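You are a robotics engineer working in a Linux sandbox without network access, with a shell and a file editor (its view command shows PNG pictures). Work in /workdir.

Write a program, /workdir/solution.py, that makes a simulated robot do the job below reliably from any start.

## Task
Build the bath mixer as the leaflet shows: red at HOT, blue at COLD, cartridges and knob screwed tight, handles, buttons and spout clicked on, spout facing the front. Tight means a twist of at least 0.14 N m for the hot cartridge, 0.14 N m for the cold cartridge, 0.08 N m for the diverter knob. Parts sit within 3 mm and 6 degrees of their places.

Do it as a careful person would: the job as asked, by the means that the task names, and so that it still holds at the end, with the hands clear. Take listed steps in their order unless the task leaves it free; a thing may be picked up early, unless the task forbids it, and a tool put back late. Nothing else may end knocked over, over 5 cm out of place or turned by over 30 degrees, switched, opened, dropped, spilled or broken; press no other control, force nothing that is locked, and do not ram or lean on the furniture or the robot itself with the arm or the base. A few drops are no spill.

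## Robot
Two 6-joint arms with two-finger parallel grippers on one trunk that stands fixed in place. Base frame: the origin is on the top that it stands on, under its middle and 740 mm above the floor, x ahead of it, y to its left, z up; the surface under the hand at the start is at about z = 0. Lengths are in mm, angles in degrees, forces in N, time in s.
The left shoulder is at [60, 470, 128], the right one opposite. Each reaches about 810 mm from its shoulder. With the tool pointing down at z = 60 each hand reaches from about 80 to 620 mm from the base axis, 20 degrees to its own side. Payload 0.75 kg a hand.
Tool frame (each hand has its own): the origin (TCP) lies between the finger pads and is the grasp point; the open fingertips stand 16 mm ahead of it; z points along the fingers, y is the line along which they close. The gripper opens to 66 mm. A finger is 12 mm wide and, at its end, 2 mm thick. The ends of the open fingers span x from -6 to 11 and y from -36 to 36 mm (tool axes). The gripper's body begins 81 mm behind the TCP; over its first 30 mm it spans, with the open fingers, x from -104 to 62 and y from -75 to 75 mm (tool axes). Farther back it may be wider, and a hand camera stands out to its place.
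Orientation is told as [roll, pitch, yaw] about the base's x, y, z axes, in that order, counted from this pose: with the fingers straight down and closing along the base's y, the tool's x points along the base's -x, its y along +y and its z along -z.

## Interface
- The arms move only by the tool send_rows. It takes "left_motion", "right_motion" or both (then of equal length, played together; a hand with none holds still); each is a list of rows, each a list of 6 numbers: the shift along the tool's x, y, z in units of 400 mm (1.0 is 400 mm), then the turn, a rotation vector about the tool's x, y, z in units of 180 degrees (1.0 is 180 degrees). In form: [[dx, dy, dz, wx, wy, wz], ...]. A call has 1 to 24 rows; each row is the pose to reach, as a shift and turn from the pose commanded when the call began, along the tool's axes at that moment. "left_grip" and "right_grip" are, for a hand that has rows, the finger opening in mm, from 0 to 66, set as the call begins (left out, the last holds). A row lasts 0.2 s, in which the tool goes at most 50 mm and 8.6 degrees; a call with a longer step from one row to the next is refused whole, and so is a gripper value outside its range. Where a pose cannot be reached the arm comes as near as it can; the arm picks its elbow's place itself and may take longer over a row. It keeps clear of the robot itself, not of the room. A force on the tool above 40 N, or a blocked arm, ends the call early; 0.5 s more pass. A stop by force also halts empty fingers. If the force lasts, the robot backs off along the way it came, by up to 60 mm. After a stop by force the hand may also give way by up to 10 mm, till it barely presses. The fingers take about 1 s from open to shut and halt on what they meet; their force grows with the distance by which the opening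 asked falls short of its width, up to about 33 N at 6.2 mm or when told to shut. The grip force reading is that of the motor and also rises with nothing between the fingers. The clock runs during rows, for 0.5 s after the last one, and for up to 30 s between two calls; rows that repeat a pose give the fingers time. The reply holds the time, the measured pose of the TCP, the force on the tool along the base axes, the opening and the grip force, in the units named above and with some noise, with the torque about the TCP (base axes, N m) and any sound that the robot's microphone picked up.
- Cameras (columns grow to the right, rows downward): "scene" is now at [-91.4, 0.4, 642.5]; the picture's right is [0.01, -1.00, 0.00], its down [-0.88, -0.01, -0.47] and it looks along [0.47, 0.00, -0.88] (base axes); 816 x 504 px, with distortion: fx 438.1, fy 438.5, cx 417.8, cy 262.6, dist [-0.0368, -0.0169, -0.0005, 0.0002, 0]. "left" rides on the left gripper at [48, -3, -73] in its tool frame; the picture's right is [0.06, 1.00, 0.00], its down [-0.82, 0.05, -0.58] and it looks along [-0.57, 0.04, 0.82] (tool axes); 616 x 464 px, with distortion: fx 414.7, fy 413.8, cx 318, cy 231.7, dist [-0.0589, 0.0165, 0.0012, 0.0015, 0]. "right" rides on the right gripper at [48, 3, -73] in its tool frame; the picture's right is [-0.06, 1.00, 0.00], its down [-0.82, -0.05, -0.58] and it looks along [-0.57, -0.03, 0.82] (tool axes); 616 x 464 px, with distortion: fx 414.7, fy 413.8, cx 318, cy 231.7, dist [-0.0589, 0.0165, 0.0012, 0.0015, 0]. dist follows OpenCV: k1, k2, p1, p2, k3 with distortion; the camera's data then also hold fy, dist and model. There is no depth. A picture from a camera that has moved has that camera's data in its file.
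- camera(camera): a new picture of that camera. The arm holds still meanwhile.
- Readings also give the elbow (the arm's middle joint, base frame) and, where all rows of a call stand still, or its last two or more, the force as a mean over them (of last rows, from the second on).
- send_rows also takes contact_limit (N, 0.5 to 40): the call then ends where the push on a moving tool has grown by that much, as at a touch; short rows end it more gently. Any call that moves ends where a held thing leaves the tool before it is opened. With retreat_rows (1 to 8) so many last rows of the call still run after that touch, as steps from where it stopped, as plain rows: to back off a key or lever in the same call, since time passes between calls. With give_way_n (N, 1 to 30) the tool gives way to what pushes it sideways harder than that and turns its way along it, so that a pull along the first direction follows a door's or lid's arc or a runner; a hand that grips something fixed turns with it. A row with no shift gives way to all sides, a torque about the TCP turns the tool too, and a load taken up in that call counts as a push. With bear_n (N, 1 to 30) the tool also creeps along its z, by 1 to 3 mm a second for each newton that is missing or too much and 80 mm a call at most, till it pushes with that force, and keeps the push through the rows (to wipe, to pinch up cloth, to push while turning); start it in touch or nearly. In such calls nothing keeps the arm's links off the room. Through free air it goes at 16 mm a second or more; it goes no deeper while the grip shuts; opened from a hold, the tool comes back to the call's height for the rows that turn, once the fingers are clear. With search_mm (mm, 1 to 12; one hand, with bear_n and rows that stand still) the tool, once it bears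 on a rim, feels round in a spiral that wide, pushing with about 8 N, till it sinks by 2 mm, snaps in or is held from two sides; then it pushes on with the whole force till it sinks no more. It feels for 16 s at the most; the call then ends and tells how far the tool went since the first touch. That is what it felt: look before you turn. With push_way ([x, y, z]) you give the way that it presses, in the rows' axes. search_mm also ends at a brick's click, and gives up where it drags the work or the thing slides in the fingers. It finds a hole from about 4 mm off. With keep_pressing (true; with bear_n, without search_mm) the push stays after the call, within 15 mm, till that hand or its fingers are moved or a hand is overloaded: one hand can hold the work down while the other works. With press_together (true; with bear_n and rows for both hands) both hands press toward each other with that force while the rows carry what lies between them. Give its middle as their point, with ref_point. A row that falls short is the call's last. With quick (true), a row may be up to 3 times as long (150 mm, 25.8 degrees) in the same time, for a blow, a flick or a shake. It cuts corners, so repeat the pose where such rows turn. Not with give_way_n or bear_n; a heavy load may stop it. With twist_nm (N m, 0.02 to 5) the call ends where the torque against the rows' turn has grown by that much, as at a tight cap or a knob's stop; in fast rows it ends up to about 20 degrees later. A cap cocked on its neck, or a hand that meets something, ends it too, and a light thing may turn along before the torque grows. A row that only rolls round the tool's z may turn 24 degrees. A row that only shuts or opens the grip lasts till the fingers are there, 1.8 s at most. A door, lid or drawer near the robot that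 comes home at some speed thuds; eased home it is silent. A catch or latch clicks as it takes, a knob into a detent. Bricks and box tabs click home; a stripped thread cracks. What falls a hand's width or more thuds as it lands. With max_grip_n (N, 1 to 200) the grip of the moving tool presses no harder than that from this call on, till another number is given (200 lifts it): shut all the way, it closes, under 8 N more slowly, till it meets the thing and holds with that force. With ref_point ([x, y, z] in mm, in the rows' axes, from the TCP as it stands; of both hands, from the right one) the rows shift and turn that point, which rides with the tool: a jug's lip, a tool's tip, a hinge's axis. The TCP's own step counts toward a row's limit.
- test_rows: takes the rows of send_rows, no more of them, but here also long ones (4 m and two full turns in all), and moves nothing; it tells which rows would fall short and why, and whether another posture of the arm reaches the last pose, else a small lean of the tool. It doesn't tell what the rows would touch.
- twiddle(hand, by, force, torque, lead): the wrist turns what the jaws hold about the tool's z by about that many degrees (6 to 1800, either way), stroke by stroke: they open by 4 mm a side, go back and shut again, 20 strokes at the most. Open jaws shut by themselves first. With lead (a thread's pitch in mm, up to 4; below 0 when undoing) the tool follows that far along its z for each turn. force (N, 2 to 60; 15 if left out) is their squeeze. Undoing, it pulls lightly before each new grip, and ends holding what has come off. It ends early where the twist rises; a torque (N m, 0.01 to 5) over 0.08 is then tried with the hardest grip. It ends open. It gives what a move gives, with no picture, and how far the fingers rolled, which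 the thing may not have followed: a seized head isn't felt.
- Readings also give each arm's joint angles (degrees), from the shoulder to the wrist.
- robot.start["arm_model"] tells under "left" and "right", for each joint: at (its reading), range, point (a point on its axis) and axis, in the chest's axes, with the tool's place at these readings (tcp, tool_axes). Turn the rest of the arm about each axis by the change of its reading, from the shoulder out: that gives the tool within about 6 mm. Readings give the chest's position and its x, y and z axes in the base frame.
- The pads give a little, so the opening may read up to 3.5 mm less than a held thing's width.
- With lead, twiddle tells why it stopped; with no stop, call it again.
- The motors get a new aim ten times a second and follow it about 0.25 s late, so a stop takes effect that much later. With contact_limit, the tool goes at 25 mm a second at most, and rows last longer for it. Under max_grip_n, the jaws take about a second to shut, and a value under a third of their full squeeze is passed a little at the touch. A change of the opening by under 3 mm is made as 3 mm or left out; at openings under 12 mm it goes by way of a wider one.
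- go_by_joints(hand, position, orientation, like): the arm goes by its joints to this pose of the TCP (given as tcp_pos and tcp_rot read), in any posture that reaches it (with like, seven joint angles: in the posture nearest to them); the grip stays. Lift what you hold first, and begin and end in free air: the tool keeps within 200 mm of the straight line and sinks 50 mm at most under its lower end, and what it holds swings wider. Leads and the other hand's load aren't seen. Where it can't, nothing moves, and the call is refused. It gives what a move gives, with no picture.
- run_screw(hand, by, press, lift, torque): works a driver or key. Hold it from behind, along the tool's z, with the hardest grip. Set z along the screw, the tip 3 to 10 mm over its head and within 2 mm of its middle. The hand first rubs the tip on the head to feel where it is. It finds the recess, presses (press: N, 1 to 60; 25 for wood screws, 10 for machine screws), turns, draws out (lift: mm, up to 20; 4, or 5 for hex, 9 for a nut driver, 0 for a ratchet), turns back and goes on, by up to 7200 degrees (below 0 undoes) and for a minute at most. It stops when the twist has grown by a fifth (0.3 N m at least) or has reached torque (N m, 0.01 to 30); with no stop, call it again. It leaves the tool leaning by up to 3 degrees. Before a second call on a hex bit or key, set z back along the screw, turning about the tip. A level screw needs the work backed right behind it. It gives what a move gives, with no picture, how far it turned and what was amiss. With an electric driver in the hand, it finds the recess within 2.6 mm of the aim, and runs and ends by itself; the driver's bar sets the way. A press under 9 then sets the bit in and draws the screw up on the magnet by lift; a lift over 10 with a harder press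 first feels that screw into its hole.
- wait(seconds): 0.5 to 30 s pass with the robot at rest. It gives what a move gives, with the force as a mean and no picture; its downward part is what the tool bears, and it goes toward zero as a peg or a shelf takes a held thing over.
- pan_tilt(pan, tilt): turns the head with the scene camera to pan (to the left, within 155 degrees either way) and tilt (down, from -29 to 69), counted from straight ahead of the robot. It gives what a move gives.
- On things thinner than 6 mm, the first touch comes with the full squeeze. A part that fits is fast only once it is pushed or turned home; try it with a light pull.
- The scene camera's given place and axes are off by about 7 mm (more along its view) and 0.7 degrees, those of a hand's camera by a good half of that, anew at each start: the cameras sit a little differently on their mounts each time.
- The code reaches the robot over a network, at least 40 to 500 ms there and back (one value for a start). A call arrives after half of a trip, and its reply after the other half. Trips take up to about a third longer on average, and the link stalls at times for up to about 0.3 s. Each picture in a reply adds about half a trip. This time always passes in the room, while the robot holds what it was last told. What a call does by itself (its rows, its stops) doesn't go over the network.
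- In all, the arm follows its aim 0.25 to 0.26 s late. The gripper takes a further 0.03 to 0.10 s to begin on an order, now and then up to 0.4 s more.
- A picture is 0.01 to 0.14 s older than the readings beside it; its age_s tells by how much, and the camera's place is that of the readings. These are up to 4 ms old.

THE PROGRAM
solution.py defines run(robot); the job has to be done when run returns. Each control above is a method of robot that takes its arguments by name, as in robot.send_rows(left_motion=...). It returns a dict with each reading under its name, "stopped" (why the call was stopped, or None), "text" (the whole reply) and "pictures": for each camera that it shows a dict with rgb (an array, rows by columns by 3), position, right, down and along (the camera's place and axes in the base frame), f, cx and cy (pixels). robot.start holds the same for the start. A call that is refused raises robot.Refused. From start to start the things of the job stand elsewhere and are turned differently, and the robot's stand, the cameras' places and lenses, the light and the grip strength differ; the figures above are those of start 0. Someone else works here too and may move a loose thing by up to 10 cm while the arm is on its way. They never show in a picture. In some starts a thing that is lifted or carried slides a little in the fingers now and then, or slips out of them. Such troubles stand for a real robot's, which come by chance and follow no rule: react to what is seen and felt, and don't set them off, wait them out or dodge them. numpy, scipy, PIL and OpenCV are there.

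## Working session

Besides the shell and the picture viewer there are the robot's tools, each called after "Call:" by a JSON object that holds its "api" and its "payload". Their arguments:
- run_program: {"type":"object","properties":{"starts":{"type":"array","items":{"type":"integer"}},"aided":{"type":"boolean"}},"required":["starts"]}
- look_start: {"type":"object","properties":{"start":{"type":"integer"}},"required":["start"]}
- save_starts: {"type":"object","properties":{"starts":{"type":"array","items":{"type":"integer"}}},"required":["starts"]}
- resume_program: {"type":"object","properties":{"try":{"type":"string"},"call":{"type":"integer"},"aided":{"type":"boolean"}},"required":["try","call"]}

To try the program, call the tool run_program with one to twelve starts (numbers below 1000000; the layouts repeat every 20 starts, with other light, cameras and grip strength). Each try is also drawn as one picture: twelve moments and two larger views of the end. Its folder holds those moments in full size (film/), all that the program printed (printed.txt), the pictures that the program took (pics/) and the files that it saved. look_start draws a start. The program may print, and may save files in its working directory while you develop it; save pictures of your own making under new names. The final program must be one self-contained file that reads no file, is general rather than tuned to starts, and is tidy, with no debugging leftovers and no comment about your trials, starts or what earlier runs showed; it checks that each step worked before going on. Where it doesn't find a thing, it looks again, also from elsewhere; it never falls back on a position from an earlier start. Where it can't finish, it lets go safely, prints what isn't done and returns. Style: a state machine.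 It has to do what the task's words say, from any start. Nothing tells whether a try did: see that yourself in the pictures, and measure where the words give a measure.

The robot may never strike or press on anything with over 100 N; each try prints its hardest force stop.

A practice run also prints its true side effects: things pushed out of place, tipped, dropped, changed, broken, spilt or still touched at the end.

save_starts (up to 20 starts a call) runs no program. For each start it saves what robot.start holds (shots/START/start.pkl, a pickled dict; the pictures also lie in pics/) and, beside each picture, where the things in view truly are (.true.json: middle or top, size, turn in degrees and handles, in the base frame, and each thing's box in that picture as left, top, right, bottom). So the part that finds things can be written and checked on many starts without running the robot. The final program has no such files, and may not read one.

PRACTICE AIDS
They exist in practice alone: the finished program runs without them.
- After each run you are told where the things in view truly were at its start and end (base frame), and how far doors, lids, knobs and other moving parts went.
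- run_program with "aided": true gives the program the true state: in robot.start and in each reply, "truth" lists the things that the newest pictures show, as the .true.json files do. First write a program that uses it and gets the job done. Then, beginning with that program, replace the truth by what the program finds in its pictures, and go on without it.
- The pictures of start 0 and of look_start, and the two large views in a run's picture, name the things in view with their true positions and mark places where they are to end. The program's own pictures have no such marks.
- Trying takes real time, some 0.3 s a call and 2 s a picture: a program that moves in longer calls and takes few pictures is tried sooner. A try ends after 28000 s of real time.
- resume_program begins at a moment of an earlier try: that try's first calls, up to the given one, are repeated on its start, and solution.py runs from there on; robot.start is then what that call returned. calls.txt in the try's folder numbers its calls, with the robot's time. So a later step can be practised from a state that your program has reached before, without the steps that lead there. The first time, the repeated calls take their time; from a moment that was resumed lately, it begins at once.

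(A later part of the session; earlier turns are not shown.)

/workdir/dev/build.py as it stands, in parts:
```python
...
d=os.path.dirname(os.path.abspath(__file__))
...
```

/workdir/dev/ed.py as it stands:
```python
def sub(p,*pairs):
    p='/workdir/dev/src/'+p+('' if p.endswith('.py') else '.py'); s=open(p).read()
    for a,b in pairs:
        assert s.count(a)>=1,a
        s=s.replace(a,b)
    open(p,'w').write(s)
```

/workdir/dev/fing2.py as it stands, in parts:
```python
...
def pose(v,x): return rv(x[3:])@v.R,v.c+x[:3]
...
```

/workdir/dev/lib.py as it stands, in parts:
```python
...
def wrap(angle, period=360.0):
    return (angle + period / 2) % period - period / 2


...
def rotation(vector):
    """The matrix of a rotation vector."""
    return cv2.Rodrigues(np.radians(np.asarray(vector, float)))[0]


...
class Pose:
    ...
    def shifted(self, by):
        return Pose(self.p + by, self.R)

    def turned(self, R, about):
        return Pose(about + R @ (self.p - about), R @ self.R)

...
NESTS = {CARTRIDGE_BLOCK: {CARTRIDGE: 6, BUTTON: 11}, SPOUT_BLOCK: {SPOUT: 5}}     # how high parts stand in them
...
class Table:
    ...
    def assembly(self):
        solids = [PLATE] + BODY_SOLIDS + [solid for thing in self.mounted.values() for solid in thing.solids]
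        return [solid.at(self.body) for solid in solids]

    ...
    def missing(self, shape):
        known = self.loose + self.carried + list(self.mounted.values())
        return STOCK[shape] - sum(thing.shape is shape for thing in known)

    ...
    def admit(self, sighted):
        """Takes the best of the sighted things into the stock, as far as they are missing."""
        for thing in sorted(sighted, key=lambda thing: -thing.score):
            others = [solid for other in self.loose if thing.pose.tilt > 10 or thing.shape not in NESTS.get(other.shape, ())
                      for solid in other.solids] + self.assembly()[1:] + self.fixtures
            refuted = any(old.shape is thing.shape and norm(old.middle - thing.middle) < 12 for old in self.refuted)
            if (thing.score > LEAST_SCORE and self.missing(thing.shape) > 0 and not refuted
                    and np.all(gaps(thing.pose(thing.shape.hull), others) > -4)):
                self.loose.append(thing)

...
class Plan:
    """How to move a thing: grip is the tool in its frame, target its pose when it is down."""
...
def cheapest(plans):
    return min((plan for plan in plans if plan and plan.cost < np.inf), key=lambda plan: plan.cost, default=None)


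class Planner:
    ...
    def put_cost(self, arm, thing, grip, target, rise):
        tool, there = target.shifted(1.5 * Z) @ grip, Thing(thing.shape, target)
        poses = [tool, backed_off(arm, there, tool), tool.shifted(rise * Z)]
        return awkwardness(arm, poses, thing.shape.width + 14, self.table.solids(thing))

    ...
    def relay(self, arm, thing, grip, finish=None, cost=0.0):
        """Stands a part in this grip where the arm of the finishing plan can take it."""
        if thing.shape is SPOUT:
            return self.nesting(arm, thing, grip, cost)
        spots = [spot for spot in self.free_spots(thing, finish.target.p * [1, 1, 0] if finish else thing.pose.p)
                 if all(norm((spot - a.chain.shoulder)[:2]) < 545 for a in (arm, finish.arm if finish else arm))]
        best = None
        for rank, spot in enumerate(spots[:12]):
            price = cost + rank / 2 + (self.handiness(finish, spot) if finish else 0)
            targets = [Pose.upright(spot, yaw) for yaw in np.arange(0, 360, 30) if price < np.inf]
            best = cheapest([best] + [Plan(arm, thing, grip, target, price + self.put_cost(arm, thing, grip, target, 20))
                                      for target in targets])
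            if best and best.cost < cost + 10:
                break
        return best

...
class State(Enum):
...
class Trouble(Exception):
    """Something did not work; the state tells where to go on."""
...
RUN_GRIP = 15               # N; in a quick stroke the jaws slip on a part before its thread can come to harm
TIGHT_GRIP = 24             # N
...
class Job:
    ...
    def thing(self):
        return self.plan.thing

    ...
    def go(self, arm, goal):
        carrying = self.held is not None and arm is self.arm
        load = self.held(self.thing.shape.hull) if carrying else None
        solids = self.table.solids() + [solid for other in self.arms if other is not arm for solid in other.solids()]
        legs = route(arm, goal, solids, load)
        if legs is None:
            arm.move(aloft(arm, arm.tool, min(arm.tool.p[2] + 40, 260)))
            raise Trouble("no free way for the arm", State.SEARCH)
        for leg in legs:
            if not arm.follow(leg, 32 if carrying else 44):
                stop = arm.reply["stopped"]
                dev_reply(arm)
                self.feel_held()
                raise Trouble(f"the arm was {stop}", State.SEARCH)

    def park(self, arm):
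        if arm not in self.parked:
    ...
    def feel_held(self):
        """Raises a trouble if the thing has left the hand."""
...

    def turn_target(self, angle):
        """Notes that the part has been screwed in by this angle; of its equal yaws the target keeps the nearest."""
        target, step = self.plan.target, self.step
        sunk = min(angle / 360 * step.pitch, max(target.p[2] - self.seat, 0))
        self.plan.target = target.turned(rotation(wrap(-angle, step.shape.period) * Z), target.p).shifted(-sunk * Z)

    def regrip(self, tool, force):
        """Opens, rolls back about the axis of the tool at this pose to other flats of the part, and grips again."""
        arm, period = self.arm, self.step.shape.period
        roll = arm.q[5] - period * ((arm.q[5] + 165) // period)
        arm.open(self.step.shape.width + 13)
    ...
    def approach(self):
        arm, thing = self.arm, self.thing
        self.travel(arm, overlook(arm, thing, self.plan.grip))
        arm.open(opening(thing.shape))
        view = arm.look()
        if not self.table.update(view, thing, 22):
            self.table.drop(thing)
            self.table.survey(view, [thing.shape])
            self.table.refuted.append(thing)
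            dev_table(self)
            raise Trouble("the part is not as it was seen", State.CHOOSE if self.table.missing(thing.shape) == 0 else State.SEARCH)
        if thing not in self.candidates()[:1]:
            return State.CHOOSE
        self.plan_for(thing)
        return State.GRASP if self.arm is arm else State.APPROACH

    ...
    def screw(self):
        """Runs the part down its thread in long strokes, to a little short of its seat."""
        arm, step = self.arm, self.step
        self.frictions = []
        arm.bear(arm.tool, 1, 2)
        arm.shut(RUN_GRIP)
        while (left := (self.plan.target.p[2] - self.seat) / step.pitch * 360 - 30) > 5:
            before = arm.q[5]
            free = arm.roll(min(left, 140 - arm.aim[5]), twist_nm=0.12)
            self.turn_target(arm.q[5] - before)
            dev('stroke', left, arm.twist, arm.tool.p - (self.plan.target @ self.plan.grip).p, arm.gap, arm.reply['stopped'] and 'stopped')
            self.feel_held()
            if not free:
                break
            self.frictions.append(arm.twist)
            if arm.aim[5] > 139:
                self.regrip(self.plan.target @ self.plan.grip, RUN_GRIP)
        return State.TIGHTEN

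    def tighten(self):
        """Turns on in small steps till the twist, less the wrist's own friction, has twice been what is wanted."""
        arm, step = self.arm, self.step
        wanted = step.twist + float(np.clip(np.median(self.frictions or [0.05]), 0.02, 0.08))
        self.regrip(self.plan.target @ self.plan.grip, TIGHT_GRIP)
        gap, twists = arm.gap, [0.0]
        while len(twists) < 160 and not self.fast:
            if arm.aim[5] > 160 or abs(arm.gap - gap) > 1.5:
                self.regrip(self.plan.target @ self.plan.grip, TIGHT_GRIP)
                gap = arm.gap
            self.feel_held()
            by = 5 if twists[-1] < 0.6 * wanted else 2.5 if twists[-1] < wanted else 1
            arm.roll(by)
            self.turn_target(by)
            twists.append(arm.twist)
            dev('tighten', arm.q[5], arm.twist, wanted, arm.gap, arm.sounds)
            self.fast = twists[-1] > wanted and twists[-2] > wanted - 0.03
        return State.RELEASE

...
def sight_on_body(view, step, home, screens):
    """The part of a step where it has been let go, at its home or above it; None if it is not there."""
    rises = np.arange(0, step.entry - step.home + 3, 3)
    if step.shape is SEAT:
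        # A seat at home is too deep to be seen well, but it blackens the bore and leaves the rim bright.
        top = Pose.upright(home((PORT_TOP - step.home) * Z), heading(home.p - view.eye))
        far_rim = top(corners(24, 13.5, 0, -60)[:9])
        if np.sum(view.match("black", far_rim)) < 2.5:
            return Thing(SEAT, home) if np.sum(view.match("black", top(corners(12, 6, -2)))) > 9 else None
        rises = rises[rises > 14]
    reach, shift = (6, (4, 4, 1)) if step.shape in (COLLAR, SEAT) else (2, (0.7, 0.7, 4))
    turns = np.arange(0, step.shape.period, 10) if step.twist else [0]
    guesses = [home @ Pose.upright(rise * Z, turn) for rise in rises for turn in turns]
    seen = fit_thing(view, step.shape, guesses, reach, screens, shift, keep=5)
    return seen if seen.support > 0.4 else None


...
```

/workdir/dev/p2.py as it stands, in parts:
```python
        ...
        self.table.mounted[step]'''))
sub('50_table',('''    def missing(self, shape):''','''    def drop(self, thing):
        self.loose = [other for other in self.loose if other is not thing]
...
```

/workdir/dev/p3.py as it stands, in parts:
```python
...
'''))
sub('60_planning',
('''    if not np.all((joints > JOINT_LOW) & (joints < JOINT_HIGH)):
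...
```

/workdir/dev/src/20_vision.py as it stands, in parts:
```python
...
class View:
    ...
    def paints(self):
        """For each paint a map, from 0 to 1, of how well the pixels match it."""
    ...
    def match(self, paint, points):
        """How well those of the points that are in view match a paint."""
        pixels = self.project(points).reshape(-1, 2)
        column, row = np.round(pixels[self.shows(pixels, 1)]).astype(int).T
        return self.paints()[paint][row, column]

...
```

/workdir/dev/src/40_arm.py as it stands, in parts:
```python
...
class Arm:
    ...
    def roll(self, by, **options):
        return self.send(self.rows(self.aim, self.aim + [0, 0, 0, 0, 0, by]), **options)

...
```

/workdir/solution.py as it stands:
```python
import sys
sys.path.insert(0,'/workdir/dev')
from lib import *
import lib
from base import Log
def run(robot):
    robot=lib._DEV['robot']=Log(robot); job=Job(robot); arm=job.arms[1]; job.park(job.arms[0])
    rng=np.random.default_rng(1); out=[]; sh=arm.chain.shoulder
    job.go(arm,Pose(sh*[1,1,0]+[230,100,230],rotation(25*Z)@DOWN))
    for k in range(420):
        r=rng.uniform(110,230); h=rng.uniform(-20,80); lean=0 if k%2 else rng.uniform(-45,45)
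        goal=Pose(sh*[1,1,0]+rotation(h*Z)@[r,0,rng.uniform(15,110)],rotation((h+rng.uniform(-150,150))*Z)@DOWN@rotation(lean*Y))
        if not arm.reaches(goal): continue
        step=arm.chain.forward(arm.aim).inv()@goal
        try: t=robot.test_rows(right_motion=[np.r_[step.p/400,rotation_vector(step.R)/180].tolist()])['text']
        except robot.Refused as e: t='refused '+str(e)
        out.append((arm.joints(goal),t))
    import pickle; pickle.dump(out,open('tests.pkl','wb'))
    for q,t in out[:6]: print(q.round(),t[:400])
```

```bash
cd /workdir/dev; cat src/20_vision.py src/30_body.py src/35_parts.py
```

```text
# ---------------------------------------------------------------- pictures and outline fitting

DIRECTIONS = 12
PAD = 200       # blurred edge maps have this border, so that outlines may slide out of the picture


def ramp(values, low, high):
    return np.clip((values - low) / (high - low), 0, 1)


def table_colour(rgb):
    """The colour of the green table top in a picture that shows a fair part of it."""
    pixels = rgb.reshape(-1, 3)[::7] + 1.0
    pixels = pixels[pixels[:, 1] > 45]
    red, blue = np.log(pixels[:, [0, 2]] / pixels[:, 1:2]).T
    plain = (red < 0.15) & (np.abs(blue + 0.2) < 0.45)
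    pixels, tint = pixels[plain], (red + blue)[plain]
    level = np.percentile(tint, 15)
    for _ in range(4):
        level = np.median(tint[np.abs(tint - level) < 0.07])
    return np.median(pixels[np.abs(tint - level) < 0.07], axis=0)


class View:
    """A picture with the pose of its camera (x right, y down, z along)."""

    def __init__(self, picture, table=None):
        self.rgb = np.asarray(picture["rgb"])
        self.height, self.width = self.rgb.shape[:2]
        self.smooth = cv2.GaussianBlur(self.rgb.astype(np.float32), (0, 0), 0.8)
        axes = np.array([picture["right"], picture["down"], picture["along"]], float).T
        self.pose = Pose(picture["position"], orthonormal(axes))
        self.focal = np.array([picture["f"], picture.get("fy", picture["f"])], float)
        self.centre = np.array([picture["cx"], picture["cy"]], float) - 0.5
        self.dist = np.array(picture.get("dist", np.zeros(5)), float)
        self.clear = np.ones((self.height, self.width), bool)
        self.table = table_colour(self.smooth) if table is None else table
        self.screens = []       # what stands between the camera and the table
        self._paints, self._energy = None, {}

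    @property
    def eye(self):
        return self.pose.p

    def project(self, points):
        local = (np.asarray(points, float) - self.pose.p) @ self.pose.R
        depth = np.maximum(local[..., 2], 1.0)
        x, y = np.clip(local[..., 0] / depth, -1.6, 1.6), np.clip(local[..., 1] / depth, -1.6, 1.6)
        r2 = np.minimum(x * x + y * y, 2.0)
        k1, k2, p1, p2, k3 = self.dist
        radial = 1 + r2 * (k1 + r2 * (k2 + r2 * k3))
        bent = [x * radial + 2 * p1 * x * y + p2 * (r2 + 2 * x * x),
                y * radial + p1 * (r2 + 2 * y * y) + 2 * p2 * x * y]
        return np.stack(bent, -1) * self.focal + self.centre

    def rays(self, pixels):
        flat = (np.array(pixels, float).reshape(-1, 1, 2) - self.centre) / self.focal
        if not len(flat):
            return np.zeros((0, 3))
        flat = cv2.undistortPoints(flat, np.eye(3), self.dist).reshape(-1, 2)
        return np.c_[flat, np.ones(len(flat))] @ self.pose.R.T

    def on_level(self, pixels, z):
        """Where the rays of these pixels meet the level z."""
        rays = self.rays(pixels)
        return self.eye + rays * ((z - self.eye[2]) / np.minimum(rays[:, 2], -1e-3))[:, None]

    def scale(self, point):
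        """Pixels to a mm at that point."""
        return self.focal[0] / max((point - self.eye) @ self.pose.R[:, 2], 20.0)

    def shows(self, pixels, margin=3):
        inside = ((pixels > margin) & (pixels < np.array([self.width, self.height]) - 1 - margin)).all(1)
        column, row = np.round(pixels[inside]).astype(int).T
        inside[inside] = self.clear[row, column]
        return inside

    def paints(self):
        """For each paint a map, from 0 to 1, of how well the pixels match it."""
        if self._paints is None:
            ratio = np.log((self.smooth + 8) / (self.table + 8)).astype(np.float32)
            light, red, blue = ratio[..., 1], ratio[..., 0] - ratio[..., 1], ratio[..., 2] - ratio[..., 1]
            lit = ramp(ratio.max(2), -1.5, -1.0)
            plain = ramp(np.hypot(red - 0.1, blue - 0.1), 0.16, 0.09)
            self._paints = {
                "table": ramp(np.hypot(red, 0.7 * blue + 0.01), 0.1, 0.05) * lit,
                "black": ramp(ratio.max(2), -0.8, -1.3),
                "chrome": plain * ramp(red + blue, 0.04, 0.13) * ramp(light, -1.7, -1.2),
                "white": plain * ramp(red + blue, 0.04, 0.12) * ramp(light, -0.1, 0.2),
                "brass": ramp(blue, -0.35, -0.6) * ramp(red, 0.1, 0.2) * ramp(red, 0.85, 0.65) * lit,
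                "wood": ramp(np.hypot(red - 0.32, 0.6 * (blue + 0.22)), 0.2, 0.12) * lit,
                "red": ramp(red + 0.35 * np.minimum(blue, 0), 0.35, 0.6) * lit,
                "blue": ramp(blue - red, 0.2, 0.45) * ramp(blue, 0.1, 0.25) * ramp(ratio[..., 2], -1.6, -1.1)}
            self._paints["coloured"] = np.maximum(self._paints["red"], self._paints["blue"])
        return self._paints

    def match(self, paint, points):
        """How well those of the points that are in view match a paint."""
        pixels = self.project(points).reshape(-1, 2)
        column, row = np.round(pixels[self.shows(pixels, 1)]).astype(int).T
        return self.paints()[paint][row, column]

    def sample(self, paint, points):
        """A paint's map at a two-way array of points; 0 out of view."""
        pixels = self.project(points).astype(np.float32)
        return cv2.remap(self.paints()[paint], pixels, None, cv2.INTER_LINEAR)

    def peaks(self, paint, blur):
        """The pixels where a paint is denser than around them, best first."""
        cover = self.paints()[paint] * self.clear
        density = cv2.GaussianBlur(cover, (0, 0), blur) - cv2.GaussianBlur(cover, (0, 0), 3 * blur)
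        rows, columns = np.nonzero((density >= cv2.dilate(density, np.ones((2 * int(blur) + 3,) * 2)))
                                   & (density > 0.07))
        return np.c_[columns, rows][np.argsort(-density[rows, columns])]

    def extent(self, paint, pixel):
        """About how many pixels wide the patch of a paint is that a pixel lies in."""
        _, labels, sizes, _ = cv2.connectedComponentsWithStats((self.paints()[paint] * self.clear > 0.6).astype(np.uint8))
        label = labels[int(pixel[1]), int(pixel[0])]
        return np.sqrt(sizes[label, cv2.CC_STAT_AREA]) if label else 0.0

    def patches(self, paint, least=4):
        """The middle pixels of the patches of a paint."""
        _, _, sizes, middles = cv2.connectedComponentsWithStats((self.paints()[paint] > 0.5).astype(np.uint8))
        return middles[1:][sizes[1:, cv2.CC_STAT_AREA] >= least]

    def trace(self, curve):
        """The pixels of a curve and its normals there."""
        pixels = self.project(curve[:, :3])
        along = self.project(curve[:, :3] + 0.1 * curve[:, 3:]) - pixels
        along /= np.linalg.norm(along, axis=1)[:, None] + 1e-12
        return pixels, np.c_[along[:, 1], -along[:, 0]]

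    def energy(self, blur=0.0):
        """For each direction a map, from 0 to 1, of how clearly an edge runs across it."""
        if blur not in self._energy and blur:
            self._energy[blur] = [np.pad(cv2.GaussianBlur(m, (0, 0), blur), PAD) for m in self.energy()]
        elif blur not in self._energy:
            gx, gy = cv2.Sobel(self.smooth, -1, 1, 0) / 8, cv2.Sobel(self.smooth, -1, 0, 1) / 8
            xx, xy, yy = [cv2.transform(m, np.ones((1, 3)) / 3) for m in (gx * gx, gx * gy, gy * gy)]
            maps = []
            for a in np.arange(DIRECTIONS) * np.pi / DIRECTIONS:
                c, s = float(np.cos(a)), float(np.sin(a))
                across = np.maximum(xx * c * c + 2 * xy * c * s + yy * s * s, 0)
                edge = np.maximum(np.sqrt(across) - 2 * np.sqrt(np.maximum(xx + yy - across, 0)) - 0.5, 0)
                maps.append(edge / (edge + 3) * self.clear)
            self._energy[blur] = maps
        return self._energy[blur]

    def nearest_edges(self, pixels, normals, reach):
        """The offset along each normal to the likeliest edge within reach, and its strength."""
        steps = np.arange(-reach - 1, reach + 1.01, 0.5)
        along = np.c_[-normals[:, 1], normals[:, 0]]
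        profile = 0
        for aside in (-1, 0, 1):
            at = (pixels + aside * along)[:, None] + steps[None, :, None] * normals[:, None]
            profile = profile + cv2.remap(self.smooth, at.astype(np.float32), None, cv2.INTER_CUBIC,
                                          borderMode=cv2.BORDER_REPLICATE) / 3
        slope = np.sqrt(((profile[:, 2:] - profile[:, :-2]) ** 2).mean(2))
        before, here, after = slope[:, :-2], slope[:, 1:-1], slope[:, 2:]
        steps = steps[2:-2]
        peaks = here * ((here >= before) & (here > after))
        merit = peaks / (peaks + 4) * np.exp(-0.5 * (steps / (0.7 * reach)) ** 2)
        best = np.arange(len(pixels)), merit.argmax(1)
        bend = np.minimum(before[best] - 2 * here[best] + after[best], -1e-6)
        return steps[best[1]] + np.clip(0.25 * (before[best] - after[best]) / bend, -0.5, 0.5), peaks[best]


@dataclass
class Fit:
    """A fitted pose, the share of the outline that lies on edges, and how firm the fit is."""
    pose: Pose
    support: float = 0.0
    count: int = 0
    information: np.ndarray = None


def direction_bins(normals):
    return np.round(np.arctan2(normals[:, 1], normals[:, 0]) * DIRECTIONS / np.pi).astype(int) % DIRECTIONS


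def outline_at(view, outline, pose, screens=()):
    return seen_past(placed(outline(pose.inv()(view.eye)), pose), screens, view.eye)


def search(view, outline, guesses, reach, screens=(), blur=1.5, keep=1, level=False):
    """Slides each guessed pose up to reach pixels over the picture; gives the best poses.

    They keep their distance from the camera or, with level, their height.
    """
    reach = min(int(reach), PAD // 2)
    size, maps = 2 * reach + 1, view.energy(blur)
    offsets = np.arange(-reach, reach + 1) / (reach + 1e-9)
    favour = 1 - 0.08 * (offsets[:, None] ** 2 + offsets[None] ** 2)
    found = []
    for guess in guesses:
        curve = outline_at(view, outline, guess, screens)
        pixels, normals = view.trace(curve)
        near = ((pixels > -reach) & (pixels < np.array([view.width, view.height]) - 1 + reach)).all(1)
        if near.sum() < 8:
            continue
        score = np.zeros((size, size), np.float32)
        for (u, v), k in zip(np.round(pixels[near]).astype(int) + PAD - reach, direction_bins(normals[near])):
            score += maps[k][v:v + size, u:u + size]
        score *= favour / len(curve)
        middle = curve[near, :3].mean(0)
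        depth = (middle - view.eye) @ view.pose.R[:, 2]
        for _ in range(keep):
            v, u = np.unravel_index(score.argmax(), score.shape)
            pixel = view.project(middle) + [u - reach, v - reach]
            there = view.on_level(pixel, middle[2])[0] if level else view.eye + view.rays(pixel)[0] * depth
            found.append((float(score[v, u]), guess.shifted(there - middle)))
            score[max(v - 8, 0):v + 9, max(u - 8, 0):u + 9] = 0
    return [pose for _, pose in sorted(found, key=lambda item: -item[0])[:keep]]


def refine(view, outline, pose, shift, turn, screens=(), reaches=(5, 3, 2), prior=None, pivot=None):
    """Pulls an outline onto the nearest edges.

    shift and turn tell how far the pose may be off the prior, along and about the axes of the
    view's frame; it turns about the pivot.
    """
    prior = prior or pose
    anchor = np.zeros(3) if pivot is None else prior.inv()(pivot)
    stiffness = 1 / np.r_[np.broadcast_to(shift, 3), np.broadcast_to(turn, 3)].clip(1e-3) ** 2
    fit = Fit(pose)
    for reach in reaches:
        curve = outline_at(view, outline, pose, screens)
        pixels, normals = view.trace(curve)
        shown = view.shows(pixels)
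        if shown.sum() < 8:
            return Fit(pose)
        points, pixels, normals = pose.inv()(curve[shown, :3]), pixels[shown], normals[shown]
        offsets, strength = view.nearest_edges(pixels, normals, reach)
        edges = pixels + offsets[:, None] * normals
        for _ in range(3):
            world, centre = pose(points), pose(anchor)
            now = view.project(world)
            miss = ((now - edges) * normals).sum(1)
            slope = np.stack([((view.project(world + 0.01 * axis) - now) * normals).sum(1) / 0.01
                              for axis in (X, Y, Z)], 1)
            jacobian = np.c_[slope, np.radians(np.cross(world - centre, slope))]
            weight = (strength > 2) * strength / (strength + 3) / (1 + (miss / (reach / 4)) ** 2)
            information = jacobian.T @ (jacobian * weight[:, None])
            drift = np.r_[centre - prior(anchor), rotation_vector(pose.R @ prior.R.T)]
            step = -np.linalg.solve(information + np.diag(stiffness),
                                    jacobian.T @ (miss * weight) + stiffness * drift)
            pose = pose.turned(rotation(step[3:]), centre).shifted(step[:3])
        column, row = np.round(edges).astype(int).clip(0, [view.width - 1, view.height - 1]).T
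        clarity = np.array([view.energy()[k][v, u] for k, v, u in zip(direction_bins(normals), row, column)])
        fit = Fit(pose, float(np.mean((np.abs(miss) < 1.0) & (clarity > 0.25))), len(miss), information)
    return fit


def nearer_and_farther(view, poses, depths):
    return [pose.shifted(unit(pose.p - view.eye) * depth) for pose in poses for depth in depths]
# ---------------------------------------------------------------- the mixer body
# Its frame lies on the table under the middle of the plate, with x to the back and y to HOT.

PLATE = Box(Pose([0, 0, 11]), (72.5, 150, 11))
PLATE_TOP, PORT_TOP = 22.0, 78.0
PORTS = {"hot": (-12.5, 90.0), "hub": (-12.5, 0.0), "cold": (-12.5, -90.0)}
DIVERTER, DIVERTER_TOP, STUD_TOP = (42.5, 0.0), 69.0, 83.0
BODY_SOLIDS = [Rod.post(20.9, 22, PORT_TOP, *at) for at in PORTS.values()] + [
    Rod([-12.5, -90, 44], [-12.5, 90, 44], 13), Rod([-12.5, 0, 46], [42.5, 0, 46], 9),
    Rod.post(12, 30, DIVERTER_TOP, *DIVERTER)]


def label_corners(side):
    return np.array([[-66.5, 68 * side, 22.2], [-48.5, 68 * side, 22.2],
                     [-48.5, 112.1 * side, 22.2], [-66.5, 112.1 * side, 22.2]])


def body_outline(eye):
    curves = [circle(12, DIVERTER_TOP, 24, *DIVERTER),
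              flanks(Rod.post(2.9, 71, STUD_TOP - 1, *DIVERTER), eye, 4)]
    for name, at in PORTS.items():
        curves += [circle(20.8, PORT_TOP, 40, *at), circle(12, PORT_TOP, 24, *at)]
        if name != "hub":
            curves += [circle(27, 25.8, 40, *at), circle(21.15, 58, 48, *at), circle(21.15, 64, 48, *at),
                       polygon(label_corners(np.sign(at[1])), 7)]
    rounding = 3.3
    for out, along, far, long, count in ((X, Y, 72.5, 150, 28), (-X, Y, 72.5, 150, 28),
                                         (Y, X, 150, 72.5, 14), (-Y, X, 150, 72.5, 14)):
        if eye @ out < far - 10:
            middle = out * (far - rounding) + Z * (22 - rounding)
            edge = flanks(Rod(middle - along * long * 1.2, middle + along * long * 1.2, rounding), eye, count)
            curves.append(edge[edge[:, :3] @ out > far - rounding])
    bores = [circle(10.5, PORT_TOP - 1.5, 24, *at) for at in PORTS.values()]
    return np.vstack([seen_past(np.vstack(curves), BODY_SOLIDS, eye)] + bores)


def fit_body(view, outline, body, doubt, screens=()):
    """Fits the body in a hand's picture; doubt is by how many degrees the hand may be off."""
    along = view.pose.R[:, 2]
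    spread = np.linspace(-doubt, doubt, 2 * int(doubt / 2) + 1) if doubt >= 2 else [0]
    guesses = [body.turned(rotation(spin * along), view.eye).shifted(3 * depth * along)
               for spin in spread for depth in spread]
    fits = [refine(view, outline, guess, 3 * doubt, doubt, screens, (7, 5, 3, 2), body, view.eye)
            for guess in search(view, outline, guesses, 10 + 14 * doubt, screens, 2.0, 2)]
    best = max(fits, key=lambda fit: fit.support, default=Fit(body))
    return refine(view, outline, best.pose, 10 * doubt, 3 * doubt, screens, (2,), body)


def find_body(view, outline):
    """Finds the body in the head's picture, from a red patch that has a plate and a blue label beside it."""
    hot = label_corners(1).mean(0)
    cold = line(*label_corners(-1).reshape(2, 2, 3).mean(1), 5)[:, :3]
    plate = np.array([[x, y, 22] for x in (-35, 30, 60) for y in (-135, -45, 45, 135)])
    around = np.array([[x, y, 0] for x in (-92, 110) for y in (-130, -60, 60, 130)]
                      + [[x, y, 0] for x in (-50, 50) for y in (-175, 175)])
    guesses = [Pose.upright(patch, yaw) @ Pose(-hot)
               for patch in view.on_level(view.patches("red"), hot[2]) for yaw in range(0, 360, 3)]
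    guesses.sort(key=lambda guess: sum(sign * np.sum(view.match(paint, guess(points))) / len(points) for sign, paint, points
                                       in ((-1, "blue", cold), (1, "table", plate), (-1, "table", around))))
    fits = [refine(view, outline, guess, (30, 30, 7), (0.5, 0.5, 5), view.screens, (4, 3, 2, 1.5))
            for guess in search(view, outline, guesses[:16], 16, view.screens, keep=3)]
    return max(fits, key=lambda fit: fit.support * fit.count, default=Fit(Pose()))
# ---------------------------------------------------------------- the loose things
# A thing's frame lies at the foot of its axis, with z up as it is mounted.

RED, BLUE = 1, -1


@dataclass(eq=False)
class Shape:
    """What a thing looks like and how it is held."""
    name: str
    height: float
    radius: float
    solids: list
    edges: list                 # curves that are fixed on it
    rounds: list                # rods, with their end radius, whose flanks show
    paints: dict                # for each of its paints, points that have it
    marked: np.ndarray = None   # points that are red or blue
    period: float = 0.0         # turned by this angle it looks the same; 0 if it is round
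    width: float = 0.0          # between the jaws
    tips: float = 0.0           # how high on it the fingertips are
    seat: float = 3.4           # where along the tool's x its axis lies
    jaws: float = 0.0           # the tool's yaw on it, give or take the period
    crown: tuple = ()           # the opening and the height at which fingertips can push it down
    fallen: tuple = ()          # rotation vectors that tip it into the other ways it can lie

    def outline(self, eye):
        curves = self.edges + [flanks(rod, eye, max(2, int(rod.length / 4)), end_r) for rod, end_r in self.rounds]
        return seen_past(np.vstack(curves), self.solids, eye)

    def at(self, pose):
        return [solid.at(pose) for solid in self.solids]

    @cached_property
    def hull(self):
        return np.vstack([solid.skin() for solid in self.solids])

    @cached_property
    def span(self):
        return float(np.ptp(self.hull, axis=0).max())

    def resting(self, R, level=0.0):
        """Its pose over the origin when it lies on that level with these axes."""
        return Pose(Z * (level - (self.hull @ R.T)[:, 2].min()), R)


def spokes(points):
    return [(Rod(a * [0.42, 0.42, 1], a, 3.6), 5.25) for a in points]


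def bend(x, z, r, start):
    a = np.radians(start + np.linspace(0, 90, 5))
    return np.c_[x + r * np.cos(a), 0 * a, z + r * np.sin(a)]


def slab(name, length, width, height, posts=(), holes=()):
    """A wooden block."""
    top = np.array([[1, 1, 0], [-1, 1, 0], [-1, -1, 0], [1, -1, 0]]) * [length / 2, width / 2, 0] + height * Z
    solid = Box(Pose(height / 2 * Z), (length / 2 - 0.8, width / 2 - 0.8, height / 2 - 0.8))
    margins = [[x, y, height] for x in np.linspace(-0.42, 0.42, 7) * length for y in (-0.36 * width, 0.36 * width)]
    edges = [polygon(top, 14), polygon(top * [1, 1, 0], 10)] + list(holes)
    edges += [circle(post.r, post.b[2], 12, *post.b[:2]) for post in posts]
    return Shape(name, height, length / 2, [solid, *posts], edges, [(post, None) for post in posts],
                 {"wood": np.array(margins)}, period=360 if posts else 180)


SEAT = Shape("valve seat", 12, 10, [Rod.post(9.65, 0, 12)],
             [circle(9.75, 12, 32), circle(9.75, 0.4, 32), circle(4.9, 12, 16)], [(Rod.post(9.75, 0, 12), None)],
             {"black": corners(8, 6, 8)}, width=19.5, tips=6, fallen=(90 * Y,))
SHROUD = Shape("shroud", 28, 21, [Rod.post(20.4, 0, 28)],
               [circle(20.7, 28, 48), circle(5.1, 28, 20), circle(21, 0.5, 24), circle(21, 22.1, 24)],
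               [(Rod.post(21, 0, 28), None)],
               {"chrome": np.vstack([corners(8, 11, 28), corners(12, 17, 28)])}, width=42, tips=12,
               crown=(22, 28), fallen=(90 * Y, 180 * Y))
COLLAR = Shape("collar", 11, 19.5, [Rod(a, a + 11 * Z, 4.2) for a in corners(20, 15, 0)],
               [circle(19.3, 10.5, 48), circle(19.5, 0.3, 32), circle(12.1, 11, 24), circle(10.6, 9.5, 24)], [],
               {"brass": corners(12, 15.5, 9)}, width=39, tips=4)
KNOB = Shape("diverter knob", 29, 14, [Rod.post(13.1, 18, 29), Rod.post(7, 0, 18)],
             [polygon(corners(12, 13.75, 29), 3, 0.2), polygon(corners(12, 13.75, 18), 3, 0.2)], [],
             {"white": np.vstack([corners(4, 3, 26), corners(8, 9, 26)])},
             period=30, width=27, tips=17, seat=0, jaws=15, fallen=(68 * Y, 90 * Y, 180 * Y))
CARTRIDGE = Shape("cartridge", 58, 14,
                  [Rod.post(11.9, 17, 31), Rod.post(3.9, 31, 57), Rod.post(13.1, 12, 17), Rod.post(9.7, 0, 12)],
                  [polygon(corners(6, 13.85, 31, 30), 7), polygon(corners(6, 13.85, 17.1, 30), 4),
                   circle(13.25, 12, 32), circle(2.8, 58, 8)]
                  + [line(a, a + 14 * Z, 2, 0.3) for a in corners(6, 13.85, 17, 30)], [(Rod.post(4, 31, 56), None)],
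                  {"brass": np.vstack([corners(8, 8, 27), [[0, 0, 38], [0, 0, 48]]])}, corners(24, 13.3, 14),
                  period=60, width=24, tips=21, seat=0, jaws=30, fallen=(90 * Y,))
HANDLE = Shape("handle", 27, 29,
               [Rod.post(10.8, 0, 27)] + [Rod(s.a, s.b * [1.1, 1.1, 1], 3.6) for s, _ in spokes(corners(4, 26, 19.6))],
               [circle(10.9, 27, 40), circle(5.5, 27, 20), circle(11.5, 1.3, 24), circle(11.5, 8, 24)]
               + [line(a - b, a + b, 3, 0) for a, b in zip(corners(4, 28.6, 20.5), corners(4, 1.3, 0, 90))],
               spokes(corners(4, 26, 19.6)),
               {"chrome": np.vstack([corners(4, r, 22) for r in (15, 19, 23)] + [corners(4, 8.3, 27, 45)])},
               corners(24, 11.5, 4.5), period=90, width=22, tips=12, seat=3.9, jaws=45, crown=(13, 27))
BUTTON = Shape("button", 17, 10.5, [Rod.post(10, 7, 16), Rod.post(4.5, 0, 7)],
               [circle(10.5, 15.5, 32), circle(9, 17, 16), circle(10.5, 7, 32)], [(Rod.post(10.5, 7, 15.5), None)],
               {"coloured": np.vstack([corners(3, 2, 14), corners(6, 6, 14)])}, corners(6, 5, 14),
               width=21, tips=9, crown=(6, 17))

PIPE = np.vstack([[0, 0, 34.5], bend(-26.3, 70.7, 26.6, 0), bend(-70.8, 82.8, 14.4, 90), [-85, 0, 67]])
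SPOUT = Shape("spout", 108, 30,
              [Rod(a, b, 10.3) for a, b in zip(PIPE, PIPE[1:])] + [Rod.post(14.5, 22, 30.5), Rod.post(9.4, 0, 35)],
              [circle(15, 22, 32), circle(15, 30.5, 32), circle(11.2, 34.6, 24), circle(11, 67, 24, -85),
               circle(10.1, 6.2, 24), circle(10.1, 8.8, 24)],
              [(Rod(a, b, 11), None) for a, b in zip(PIPE, PIPE[1:])] + [(Rod.post(9.8, 2, 22), None)],
              {"chrome": np.vstack([PIPE[1:9], line(*PIPE[0:2], 4)[:, :3], line(*PIPE[5:7], 4)[:, :3]]),
               "brass": np.vstack([corners(3, 3, z) for z in (2, 12, 16)])},
              period=360, width=22, tips=40, jaws=180, crown=(24, 33), fallen=(92 * X, -92 * X))

CARTRIDGE_BLOCK = slab("cartridge block", 200, 60, 18)
SPOUT_BLOCK = slab("spout block", 130, 70, 27, [Rod.post(9, 27, 72, -46)], [circle(10.5, 27, 32, 42)])
NESTS = {CARTRIDGE_BLOCK: {CARTRIDGE: 6, BUTTON: 11}, SPOUT_BLOCK: {SPOUT: 5}}     # how high parts stand in them
SPOUT_NEST = Pose([42, 0, 5])
STOCK = {CARTRIDGE_BLOCK: 1, SPOUT_BLOCK: 1, SPOUT: 1, CARTRIDGE: 2, BUTTON: 2, COLLAR: 1, KNOB: 1,
         SEAT: 2, SHROUD: 2, HANDLE: 2}


@dataclass(eq=False)
class Thing:
    shape: Shape
    pose: Pose
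    score: float = 0.0          # how well it matched the picture, from 0 to 1
    support: float = 0.0        # the share of its outline that lay on edges
    redness: float = 0.0        # above 0 if it looks marked red, below if blue
    colour: int = 0             # RED or BLUE once a hand camera has seen the mark
    moves: int = 0              # how often it has been set down on the way

    def note_colour(self, redness):
        self.redness = redness
        if abs(redness) > 0.1:
            self.colour = RED if redness > 0 else BLUE

    @property
    def evidence(self):
        return self.support + min(abs(self.redness), 0.3) / 2

    @property
    def solids(self):
        return self.shape.at(self.pose)

    @property
    def middle(self):
        return self.pose((self.shape.hull.min(0) + self.shape.hull.max(0)) / 2)
```

```bash
cd /workdir/dev; cat devhooks.py; cat t22.py; cat t17.py; cat hv.py; cat build.py
```

```text
import pickle as _pk, os as _os, json as _json, sys as _sys
_DEV={'robot':None,'file':None}
def _fmt(v):
    if isinstance(v,(float,np.floating)): return '%.2f'%v if abs(v)<3 else '%.1f'%v
    if isinstance(v,(np.ndarray,list)): return '['+' '.join('%.1f'%x for x in np.ravel(v))+']'
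    return str(v)
def dev(*a):
    r=_DEV['robot']
    if _DEV['file'] is None: _DEV['file']=open('dev.txt','w') if r is not None else _sys.stdout
    print(getattr(r,'n',0),*[_fmt(v) for v in a],file=_DEV['file'],flush=True)
def dev_reply(arm):
    r=arm.reply; dev('reply t',r['time_s'],r[arm.side+'_wrist_force'],arm.gap,' | '.join(l[:110] for l in r['text'].split('\n') if not l.startswith(('left_','right_','time_s','chest','head')) and 'allow a turn' not in l))
def dev_table(job):
    dev('table',job.table.body.p,' '.join('%s%d(%.0f,%.0f%s)'%(t.shape.name.split()[-1][:3],100*t.score,*t.pose.p[:2],',T%.0f'%t.pose.tilt if t.pose.tilt>10 else '') for t in job.table.loose),'MISSING',*[s.name for s in STOCK if job.table.missing(s)])
def dev_plan(job):
    plan=job.plan; dev('plan',plan.arm.side,plan.step and plan.step.name,plan.cost,plan.thing.pose.p,plan.target.p,plan.arm.joints(plan.thing.pose@plan.grip).round(),plan.arm.joints(plan.target@plan.grip).round(),'lean',angle_between(plan.grip.R[:,2],-Z))
class _P(_pk.Pickler):
    def persistent_id(s,o):
        if o is _DEV['robot']: return 'robot'
        if isinstance(o,Shape): return o.name
        if isinstance(o,Step): return 'step '+o.name
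def dev_state(job,state):
    r=_DEV['robot']
    if r is None: return state
    dev('--',state.name,job.step.name if job.step else '','t',max(a.reply['time_s'] for a in job.arms))
    _os.makedirs('ck',exist_ok=True); _P(open('ck/%d_%s.ck'%(r.n,state.name),'wb')).dump((job.__dict__,state.name))
    return state
def dev_load(path,robot):
    steps=LEAFLET+[NESTING]
    class U(_pk.Unpickler):
        def persistent_load(s,k):
            if k=='robot': return robot
            if k.startswith('step '): return [t for t in steps if t.name==k[5:]][0]
            return [h for h in STOCK if h.name==k][0]
    d,state=U(open(path,'rb')).load(); job=Job.__new__(Job); job.__dict__.update(d); _upgrade(job); return job,State[state]
def dev_run(robot,resume=None,until=None):
    from base import Log
    robot=_DEV['robot']=Log(robot)
    if resume:
        job,state=dev_load(resume,robot); robot.n=int(_os.path.basename(resume).split('_')[0])
    else: job,state=Job(robot),State.SURVEY
    if until: job.steps=job.steps[until if isinstance(until,slice) else slice(until)]
    import builtins
    globals()['print']=lambda *a,**k:(builtins.print(*a,**k),None if k else dev('PRINT',*a))
    job.run(state)

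def _upgrade(job):
    d=job.__dict__; d.pop('step',None); d.pop('thing',None); d.setdefault('fast',False)
    t=job.table.__dict__
    if 'carried' not in t:
        t.update(carried=[],refuted=[],spilt=False)
        if job.plan: job.plan.step=job.step if job.plan.final else None
        if job.held is not None: job.table.loose.remove(job.thing); job.table.carried=[job.thing]
    if 'misses' not in d:
        d['misses']=0; d['placed']=False
    for a in job.arms: a.__dict__.setdefault('barred',[]); a.__dict__.setdefault('sounds',''); a.__dict__.setdefault('push',0)
from hv import *
run,L,n0=open_run(sys.argv[1]); ims=[]
for k in map(int,sys.argv[2].split(',')):
    v=View(L[k][2]['pictures']['scene']); print(v.table)
    P=v.paints(); im=v.rgb[...,::-1].copy()
    m=np.dstack([P['blue'],P['table']*.5,P['red']])*255
    ims+=[im,m.astype(np.uint8)]
    print('red',v.on_level(v.patches('red'),22).round()[:12].tolist()); print('blue',v.on_level(v.patches('blue'),22).round()[:22].tolist())
cv2.imwrite('/workdir/pics/a.png',np.vstack([np.hstack(ims[i:i+2]) for i in range(0,len(ims),2)]))
from dv import *
import sys
NAMES={'valve seat':SEAT,'valve shroud':SHROUD,'spout collar':COLLAR,'cartridge':CARTRIDGE,'cross handle':HANDLE,'index button':BUTTON,'bath spout':SPOUT,'diverter knob':KNOB,'cartridge block':CARTRIDGE_BLOCK,'spout block':SPOUT_BLOCK}
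def kind(t): return NAMES.get(t['name'].replace('hot ','').replace('cold ',''))
def alltrue(i):
    seen={}
    for c in('scene','left','right'):
        for t in json.load(open(f'/workdir/shots/{i}/pics/000_{c}.true.json'))['things']: seen[(t['name'],tuple(t['centre']))]=t
    return list(seen.values())
def mid(t): return t.pose(t.shape.hull.min(0)/2+t.shape.hull.max(0)/2)
def table_of(v):
    b=find_body(v,body_outline).pose; v.pose=v.pose.shifted(-b.p*Z); T=Table([np.array([60,470,128]),np.array([60,-470,128])]); T.body=Pose.upright(b.p*[1,1,0],b.yaw)
    lf=find_leaflet(v); T.leaflet=leaflet_solids(lf) if lf else []; T.survey(v); return T
def report(i,v):
    t0=time.time(); T=table_of(v); TT=alltrue(i%20); off=T.body.p-[round((T.body.p[0]-20)/50)*50+20,round(T.body.p[1]/50)*50,0]; o=[]
    for t in sorted(T.loose,key=lambda t:list(STOCK).index(t.shape)):
        C=[(norm((mid(t)-off-c['centre'])[:2]),c['name']) for c in TT if kind(c) is t.shape]; d,n=min(C or [(99,'')])
        bad='' if t.shape.marked is None or (t.redness>=max(x.redness for x in T.loose if x.shape is t.shape))==n.startswith('hot') else '?'
        o.append(f"{t.shape.name.split()[-1][:3]}{t.score*100:.0f}/{d:.0f}{'!' if d>15 else ''}{bad}")
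    print(i,'L' if T.leaflet else '-',' '.join(o),'MISS',[s.name for s in STOCK if T.missing(s)],'%.0fs'%(time.time()-t0))
    return T
if __name__=='__main__':
  for i in map(int,sys.argv[1:]): report(i,scene(i))
"""hv.py run call[,call..] [zoom] [crop]: hand pictures with the held/handled thing's outline as in the next checkpoint"""
from dv import *
import lib,glob,sys,os
lib._DEV['file']=open('/dev/null','w')
def ck_at(run,k,before=False):
    fs=sorted(glob.glob(run+'/ck/*.ck'),key=lambda f:(int(os.path.basename(f).split('_')[0]),os.path.getmtime(f)))
    n=lambda f:int(os.path.basename(f).split('_')[0])
    return dev_load([f for f in fs if n(f)<k][-1] if before else [f for f in fs if n(f)>=k][0],None)[0]
def open_run(r):
    run=glob.glob('/workdir/runs/'+r+'*')[0]; return run,load(run),int(open(run+'/dev.txt').readline().split()[0])
if __name__=='__main__':
    run,L,n0=open_run(sys.argv[1]); ks=[int(k) for k in sys.argv[2].split(',')]; z=float(sys.argv[3]) if len(sys.argv)>3 else 1
    c=[int(int(v)*z) for v in sys.argv[4].split(',')] if len(sys.argv)>4 else [0,0,9999,9999]; ims=[]
    for k in ks:
        job=ck_at(run,k); a,v=hand_view(L,job,k,n0); pose=a.tool@job.held if job.held is not None else job.thing.pose
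        v.rgb=((v.rgb/255.)**.75*255).astype(np.uint8)
        ims.append(draw(v,outline_at(v,job.thing.shape.outline,pose),z=z)[c[1]:c[3],c[0]:c[2]])
    montage(ims,ks,int(sys.argv[5]) if len(sys.argv)>5 else 2,'/workdir/pics/a.png',1)
"""build.py            -> lib.py
build.py final      -> self-contained solution.py
build.py dev [checkpoint|-] [until] -> solution.py stub running lib with dev hooks
build.py eN.py      -> stub + experiment"""
import glob,sys,os,re
d=os.path.dirname(os.path.abspath(__file__))
src='\n\n'.join(open(f).read() for f in sorted(glob.glob(d+'/src/*.py')))
open(d+'/lib.py','w').write(src.replace('#D ','')+'\n\n'+open(d+'/devhooks.py').read())
head="import sys\nsys.path.insert(0,'/workdir/dev')\nfrom lib import *\n"
a=sys.argv[1:]+[None]*3
if a[0]=='final': open(d+'/../solution.py','w').write(re.sub(r'^ *#D .*\n','',src,flags=re.M))
elif a[0]=='dev':
    ck=None
    if a[1] and a[1]!='-': r,n=a[1].split(':'); ck=sorted(glob.glob(f'/workdir/runs/{r}*/ck/{n}*.ck'),key=os.path.getmtime)[0]; print(ck)
    open(d+'/../solution.py','w').write(head+f"def run(robot): dev_run(robot,{ck!r},{a[2]})\n")
elif a[0]: open(d+'/../solution.py','w').write(head+open(d+'/'+a[0]).read())
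```

```bash
cd /workdir/dev; cat > p4.py <<'EOF'
from ed import sub
sub('70_job',
('''    def turn_target(self, angle):
        """Notes that the part has been screwed in by this angle; of its equal yaws the target keeps the nearest."""
        target, step = self.plan.target, self.step
        sunk = min(angle / 360 * step.pitch, max(target.p[2] - self.seat, 0))
        self.plan.target = target.turned(rotation(wrap(-angle, step.shape.period) * Z), target.p).shifted(-sunk * Z)

    def regrip(self, tool, force):
        """Opens, rolls back about the axis of the tool at this pose to other flats of the part, and grips again."""
        arm, period = self.arm, self.step.shape.period
''','''    def turn(self, angle, **options):
        """Rolls the hand and lets the target sink along the thread. Tells whether nothing stopped it."""
        arm, target, before = self.arm, self.plan.target, self.arm.q[5]
        free = arm.roll(angle, **options)
        sunk = (arm.q[5] - before) / 360 * self.step.pitch
        self.plan.target = target.shifted(-min(sunk, max(target.p[2] - self.seat, 0)) * Z)
        self.feel_held()
        return free

    def regrip(self, force):
        """Opens, rolls back to other flats of the part that is being screwed in, and grips again."""
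        arm, period, tool = self.arm, self.step.shape.period, self.plan.target @ self.plan.grip
'''),
('''            before = arm.q[5]
            free = arm.roll(min(left, 140 - arm.aim[5]), twist_nm=0.12)
            self.turn_target(arm.q[5] - before)
''','''            free = self.turn(min(left, 140 - arm.aim[5]), twist_nm=0.12)
'''),
('''            self.feel_held()
            if not free:
                break
''','''            if not free:
                break
'''),
('self.regrip(self.plan.target @ self.plan.grip, RUN_GRIP)','self.regrip(RUN_GRIP)'),
('''        self.regrip(self.plan.target @ self.plan.grip, TIGHT_GRIP)
        gap, twists''','''        self.regrip(TIGHT_GRIP)
        gap, twists'''),
('''                self.regrip(self.plan.target @ self.plan.grip, TIGHT_GRIP)
                gap = arm.gap
            self.feel_held()
            by = 5 if twists[-1] < 0.6 * wanted else 2.5 if twists[-1] < wanted else 1
            arm.roll(by)
            self.turn_target(by)
''','''                self.regrip(TIGHT_GRIP)
                gap = arm.gap
            self.turn(5 if twists[-1] < 0.6 * wanted else 2.5 if twists[-1] < wanted else 1)
'''),
('''    turns = np.arange(0, step.shape.period, 10) if step.twist else [0]
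''','''    turns = wrap(np.arange(0, step.shape.period, 10), step.shape.period) if step.twist else [0]
'''),
('''            raise Trouble("the part is not as it was seen", State.CHOOSE if self.table.missing(thing.shape) == 0 else State.SEARCH)
''','''            raise Trouble("the part is not as it was seen",
                          State.SEARCH if self.table.missing(thing.shape) else State.CHOOSE)
'''))
sub('20_vision',('''        _, labels, sizes, _ = cv2.connectedComponentsWithStats((self.paints()[paint] * self.clear > 0.6).astype(np.uint8))
''','''        painted = self.paints()[paint] * self.clear > 0.6
        _, labels, sizes, _ = cv2.connectedComponentsWithStats(painted.astype(np.uint8))
'''))
sub('30_body',('''    guesses.sort(key=lambda guess: sum(sign * np.sum(view.match(paint, guess(points))) / len(points) for sign, paint, points
                                       in ((-1, "blue", cold), (1, "table", plate), (-1, "table", around))))
''','''    signs = ((-1, "blue", cold), (1, "table", plate), (-1, "table", around))
    guesses.sort(key=lambda guess: sum(sign * np.sum(view.match(paint, guess(points))) / len(points)
                                       for sign, paint, points in signs))
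'''))
sub('50_table',('''            others = [solid for other in self.loose if thing.pose.tilt > 10 or thing.shape not in NESTS.get(other.shape, ())
                      for solid in other.solids] + self.assembly()[1:] + self.fixtures
''','''            others = self.assembly()[1:] + self.fixtures + [
                solid for other in self.loose for solid in other.solids
                if thing.pose.tilt > 10 or thing.shape not in NESTS.get(other.shape, ())]
'''))
sub('60_planning',('''            best = cheapest([best] + [Plan(arm, thing, grip, target, price + self.put_cost(arm, thing, grip, target, 20))
                                      for target in targets])
''','''            plans = [Plan(arm, thing, grip, at, price + self.put_cost(arm, thing, grip, at, 20)) for at in targets]
            best = cheapest([best] + plans)
'''))
EOF
PYTHONPATH=. python3 p4.py; cat >> devhooks.py <<'EOF'
    d.setdefault('seat',0.0); d.setdefault('frictions',[])
EOF
python3 build.py; grep -v '#D' src/*.py | awk -F: '{l=length($0)-length($1)-1; if (l>120) print l, $0}'; time python3 t17.py 0 1 2 3 4 5 6 7 8 9 10 11 12 13 14 15 16 17 18 19
```

```text
0 L blo82/4 blo50/2 spo47/6 car71/5 car67/6 but92/4 but86/5 col95/2 kno91/2 sea80/3 sea71/5 shr75/4 shr72/2 han63/6 han58/5 MISS [] 4s
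1 L blo76/1 blo84/2 spo38/6 car69/3 car67/2 but80/2 but80/2 col89/1 kno93/1 sea80/2 sea74/2 shr72/1 shr50/3 han68/2 han57/2 MISS [] 18s
2 - blo78/3 blo40/3 car59/5 car56/4 but85/3 but65/3 col94/3 kno98/3 sea80/4 sea74/6 shr70/5 shr47/5 han41/3? MISS ['spout', 'handle'] 16s
3 L blo70/0 blo50/1 spo36/3 car69/2 car65/1 but76/1 but76/1 col90/0 kno93/2 sea75/1 sea73/2 shr75/1 shr67/2 han58/1 han57/1 MISS [] 3s
4 L blo82/3 blo54/2 spo36/5 car67/4 car65/3 but87/2 but79/3 col88/2 kno93/4 sea74/5 sea72/3 shr82/2 shr75/2 han57/3 han55/3 MISS [] 4s
5 L blo68/1 blo89/1 spo46/3 car70/1 car62/0 but87/0 but76/0 col85/1 kno93/2 sea77/1 sea59/2 shr89/0 shr80/1 han50/1 han44/2 MISS [] 13s
6 L blo65/1 blo38/99! car58/1 car58/1 but89/1 but87/1 col90/1 kno84/0 sea79/1 sea72/1 shr85/0 shr74/3 han62/1 han46/0 MISS ['spout'] 21s
7 L blo68/1 blo84/1 spo37/3 car64/1 car64/2 but77/1 but76/1 col91/2 kno96/4 sea76/2 sea66/2 shr77/1 shr63/2 han52/2 han47/2 MISS [] 19s
8 L blo74/5 blo59/5 spo33/1 car71/6 car64/7 but80/3 but76/4 kno84/8 sea75/4 sea66/1 shr81/8 shr72/5 han65/3 han63/5 MISS ['collar'] 5s
9 - blo78/4 blo34/99! car66/5 car64/7 but75/4 but75/4 col58/1 kno93/7 sea82/4 sea81/5 shr78/2 shr31/229! han54/6 han48/4 MISS ['spout'] 21s
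10 L blo75/1 blo51/7 spo61/4 car72/2 car62/3 but86/2 but85/2 col88/1 kno93/1 sea68/2 sea65/1 shr84/1 shr74/1 han60/1 han43/2 MISS [] 3s
11 L blo72/1 blo59/3 spo44/6 car71/2 car68/3 but76/2 but70/2 col93/1 kno95/3 sea94/1 sea72/3 shr77/1 shr55/3 han58/3 han39/5 MISS [] 4s
12 L blo70/2 blo46/2 car63/3 car61/3 but85/3 but82/2 col91/1 kno93/1 sea71/1 sea63/3 shr76/2 shr65/4 han65/4 han51/2 MISS ['spout'] 15s
13 L blo67/99! blo36/4 spo42/1 car63/4 car60/5 but86/2 but82/3 col90/4 kno96/5 sea78/1 sea76/3 shr81/1 shr75/4 han69/3 han47/1 MISS [] 4s
14 L blo83/0 blo42/4 spo30/4 car69/1 car67/1 but86/1 but79/1 col87/1 kno91/3 sea82/0 sea74/1 shr84/1 shr76/1 han65/2 han55/1 MISS [] 4s
15 L blo70/1 blo57/1 spo42/4 car61/1 car55/0 but80/1 but72/0 col85/1 kno84/3 sea74/1 sea72/1 shr75/0 shr69/1 han62/0 han61/1 MISS [] 3s
16 L blo77/0 blo54/1 spo37/3 car66/1 car63/0 but77/1 but69/0 col89/1 kno86/4 sea80/1 sea74/0 shr80/0 shr70/0 han57/0 han44/1 MISS [] 4s
17 L blo71/0 blo31/99! car67/2 col91/1 kno88/3 sea79/1 sea70/4 shr88/1 shr71/1 han59/0 han47/1 MISS ['spout', 'cartridge', 'button'] 18s
18 - blo74/2 blo74/3 spo58/3 car57/2 car51/2 but80/1 but76/1 col92/1 kno95/7 sea79/1 sea72/2 shr72/4 shr65/3 han66/1 han60/2 MISS [] 3s
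19 L blo71/1 blo42/2 spo43/4 car63/1 car59/2 but89/1 but75/2 col91/1 kno89/3 sea80/1 sea70/1 shr76/2 shr71/3 han42/1 han37/1 MISS [] 4s
real	3m4.821s
user	3m3.278s
sys	0m3.054s
```

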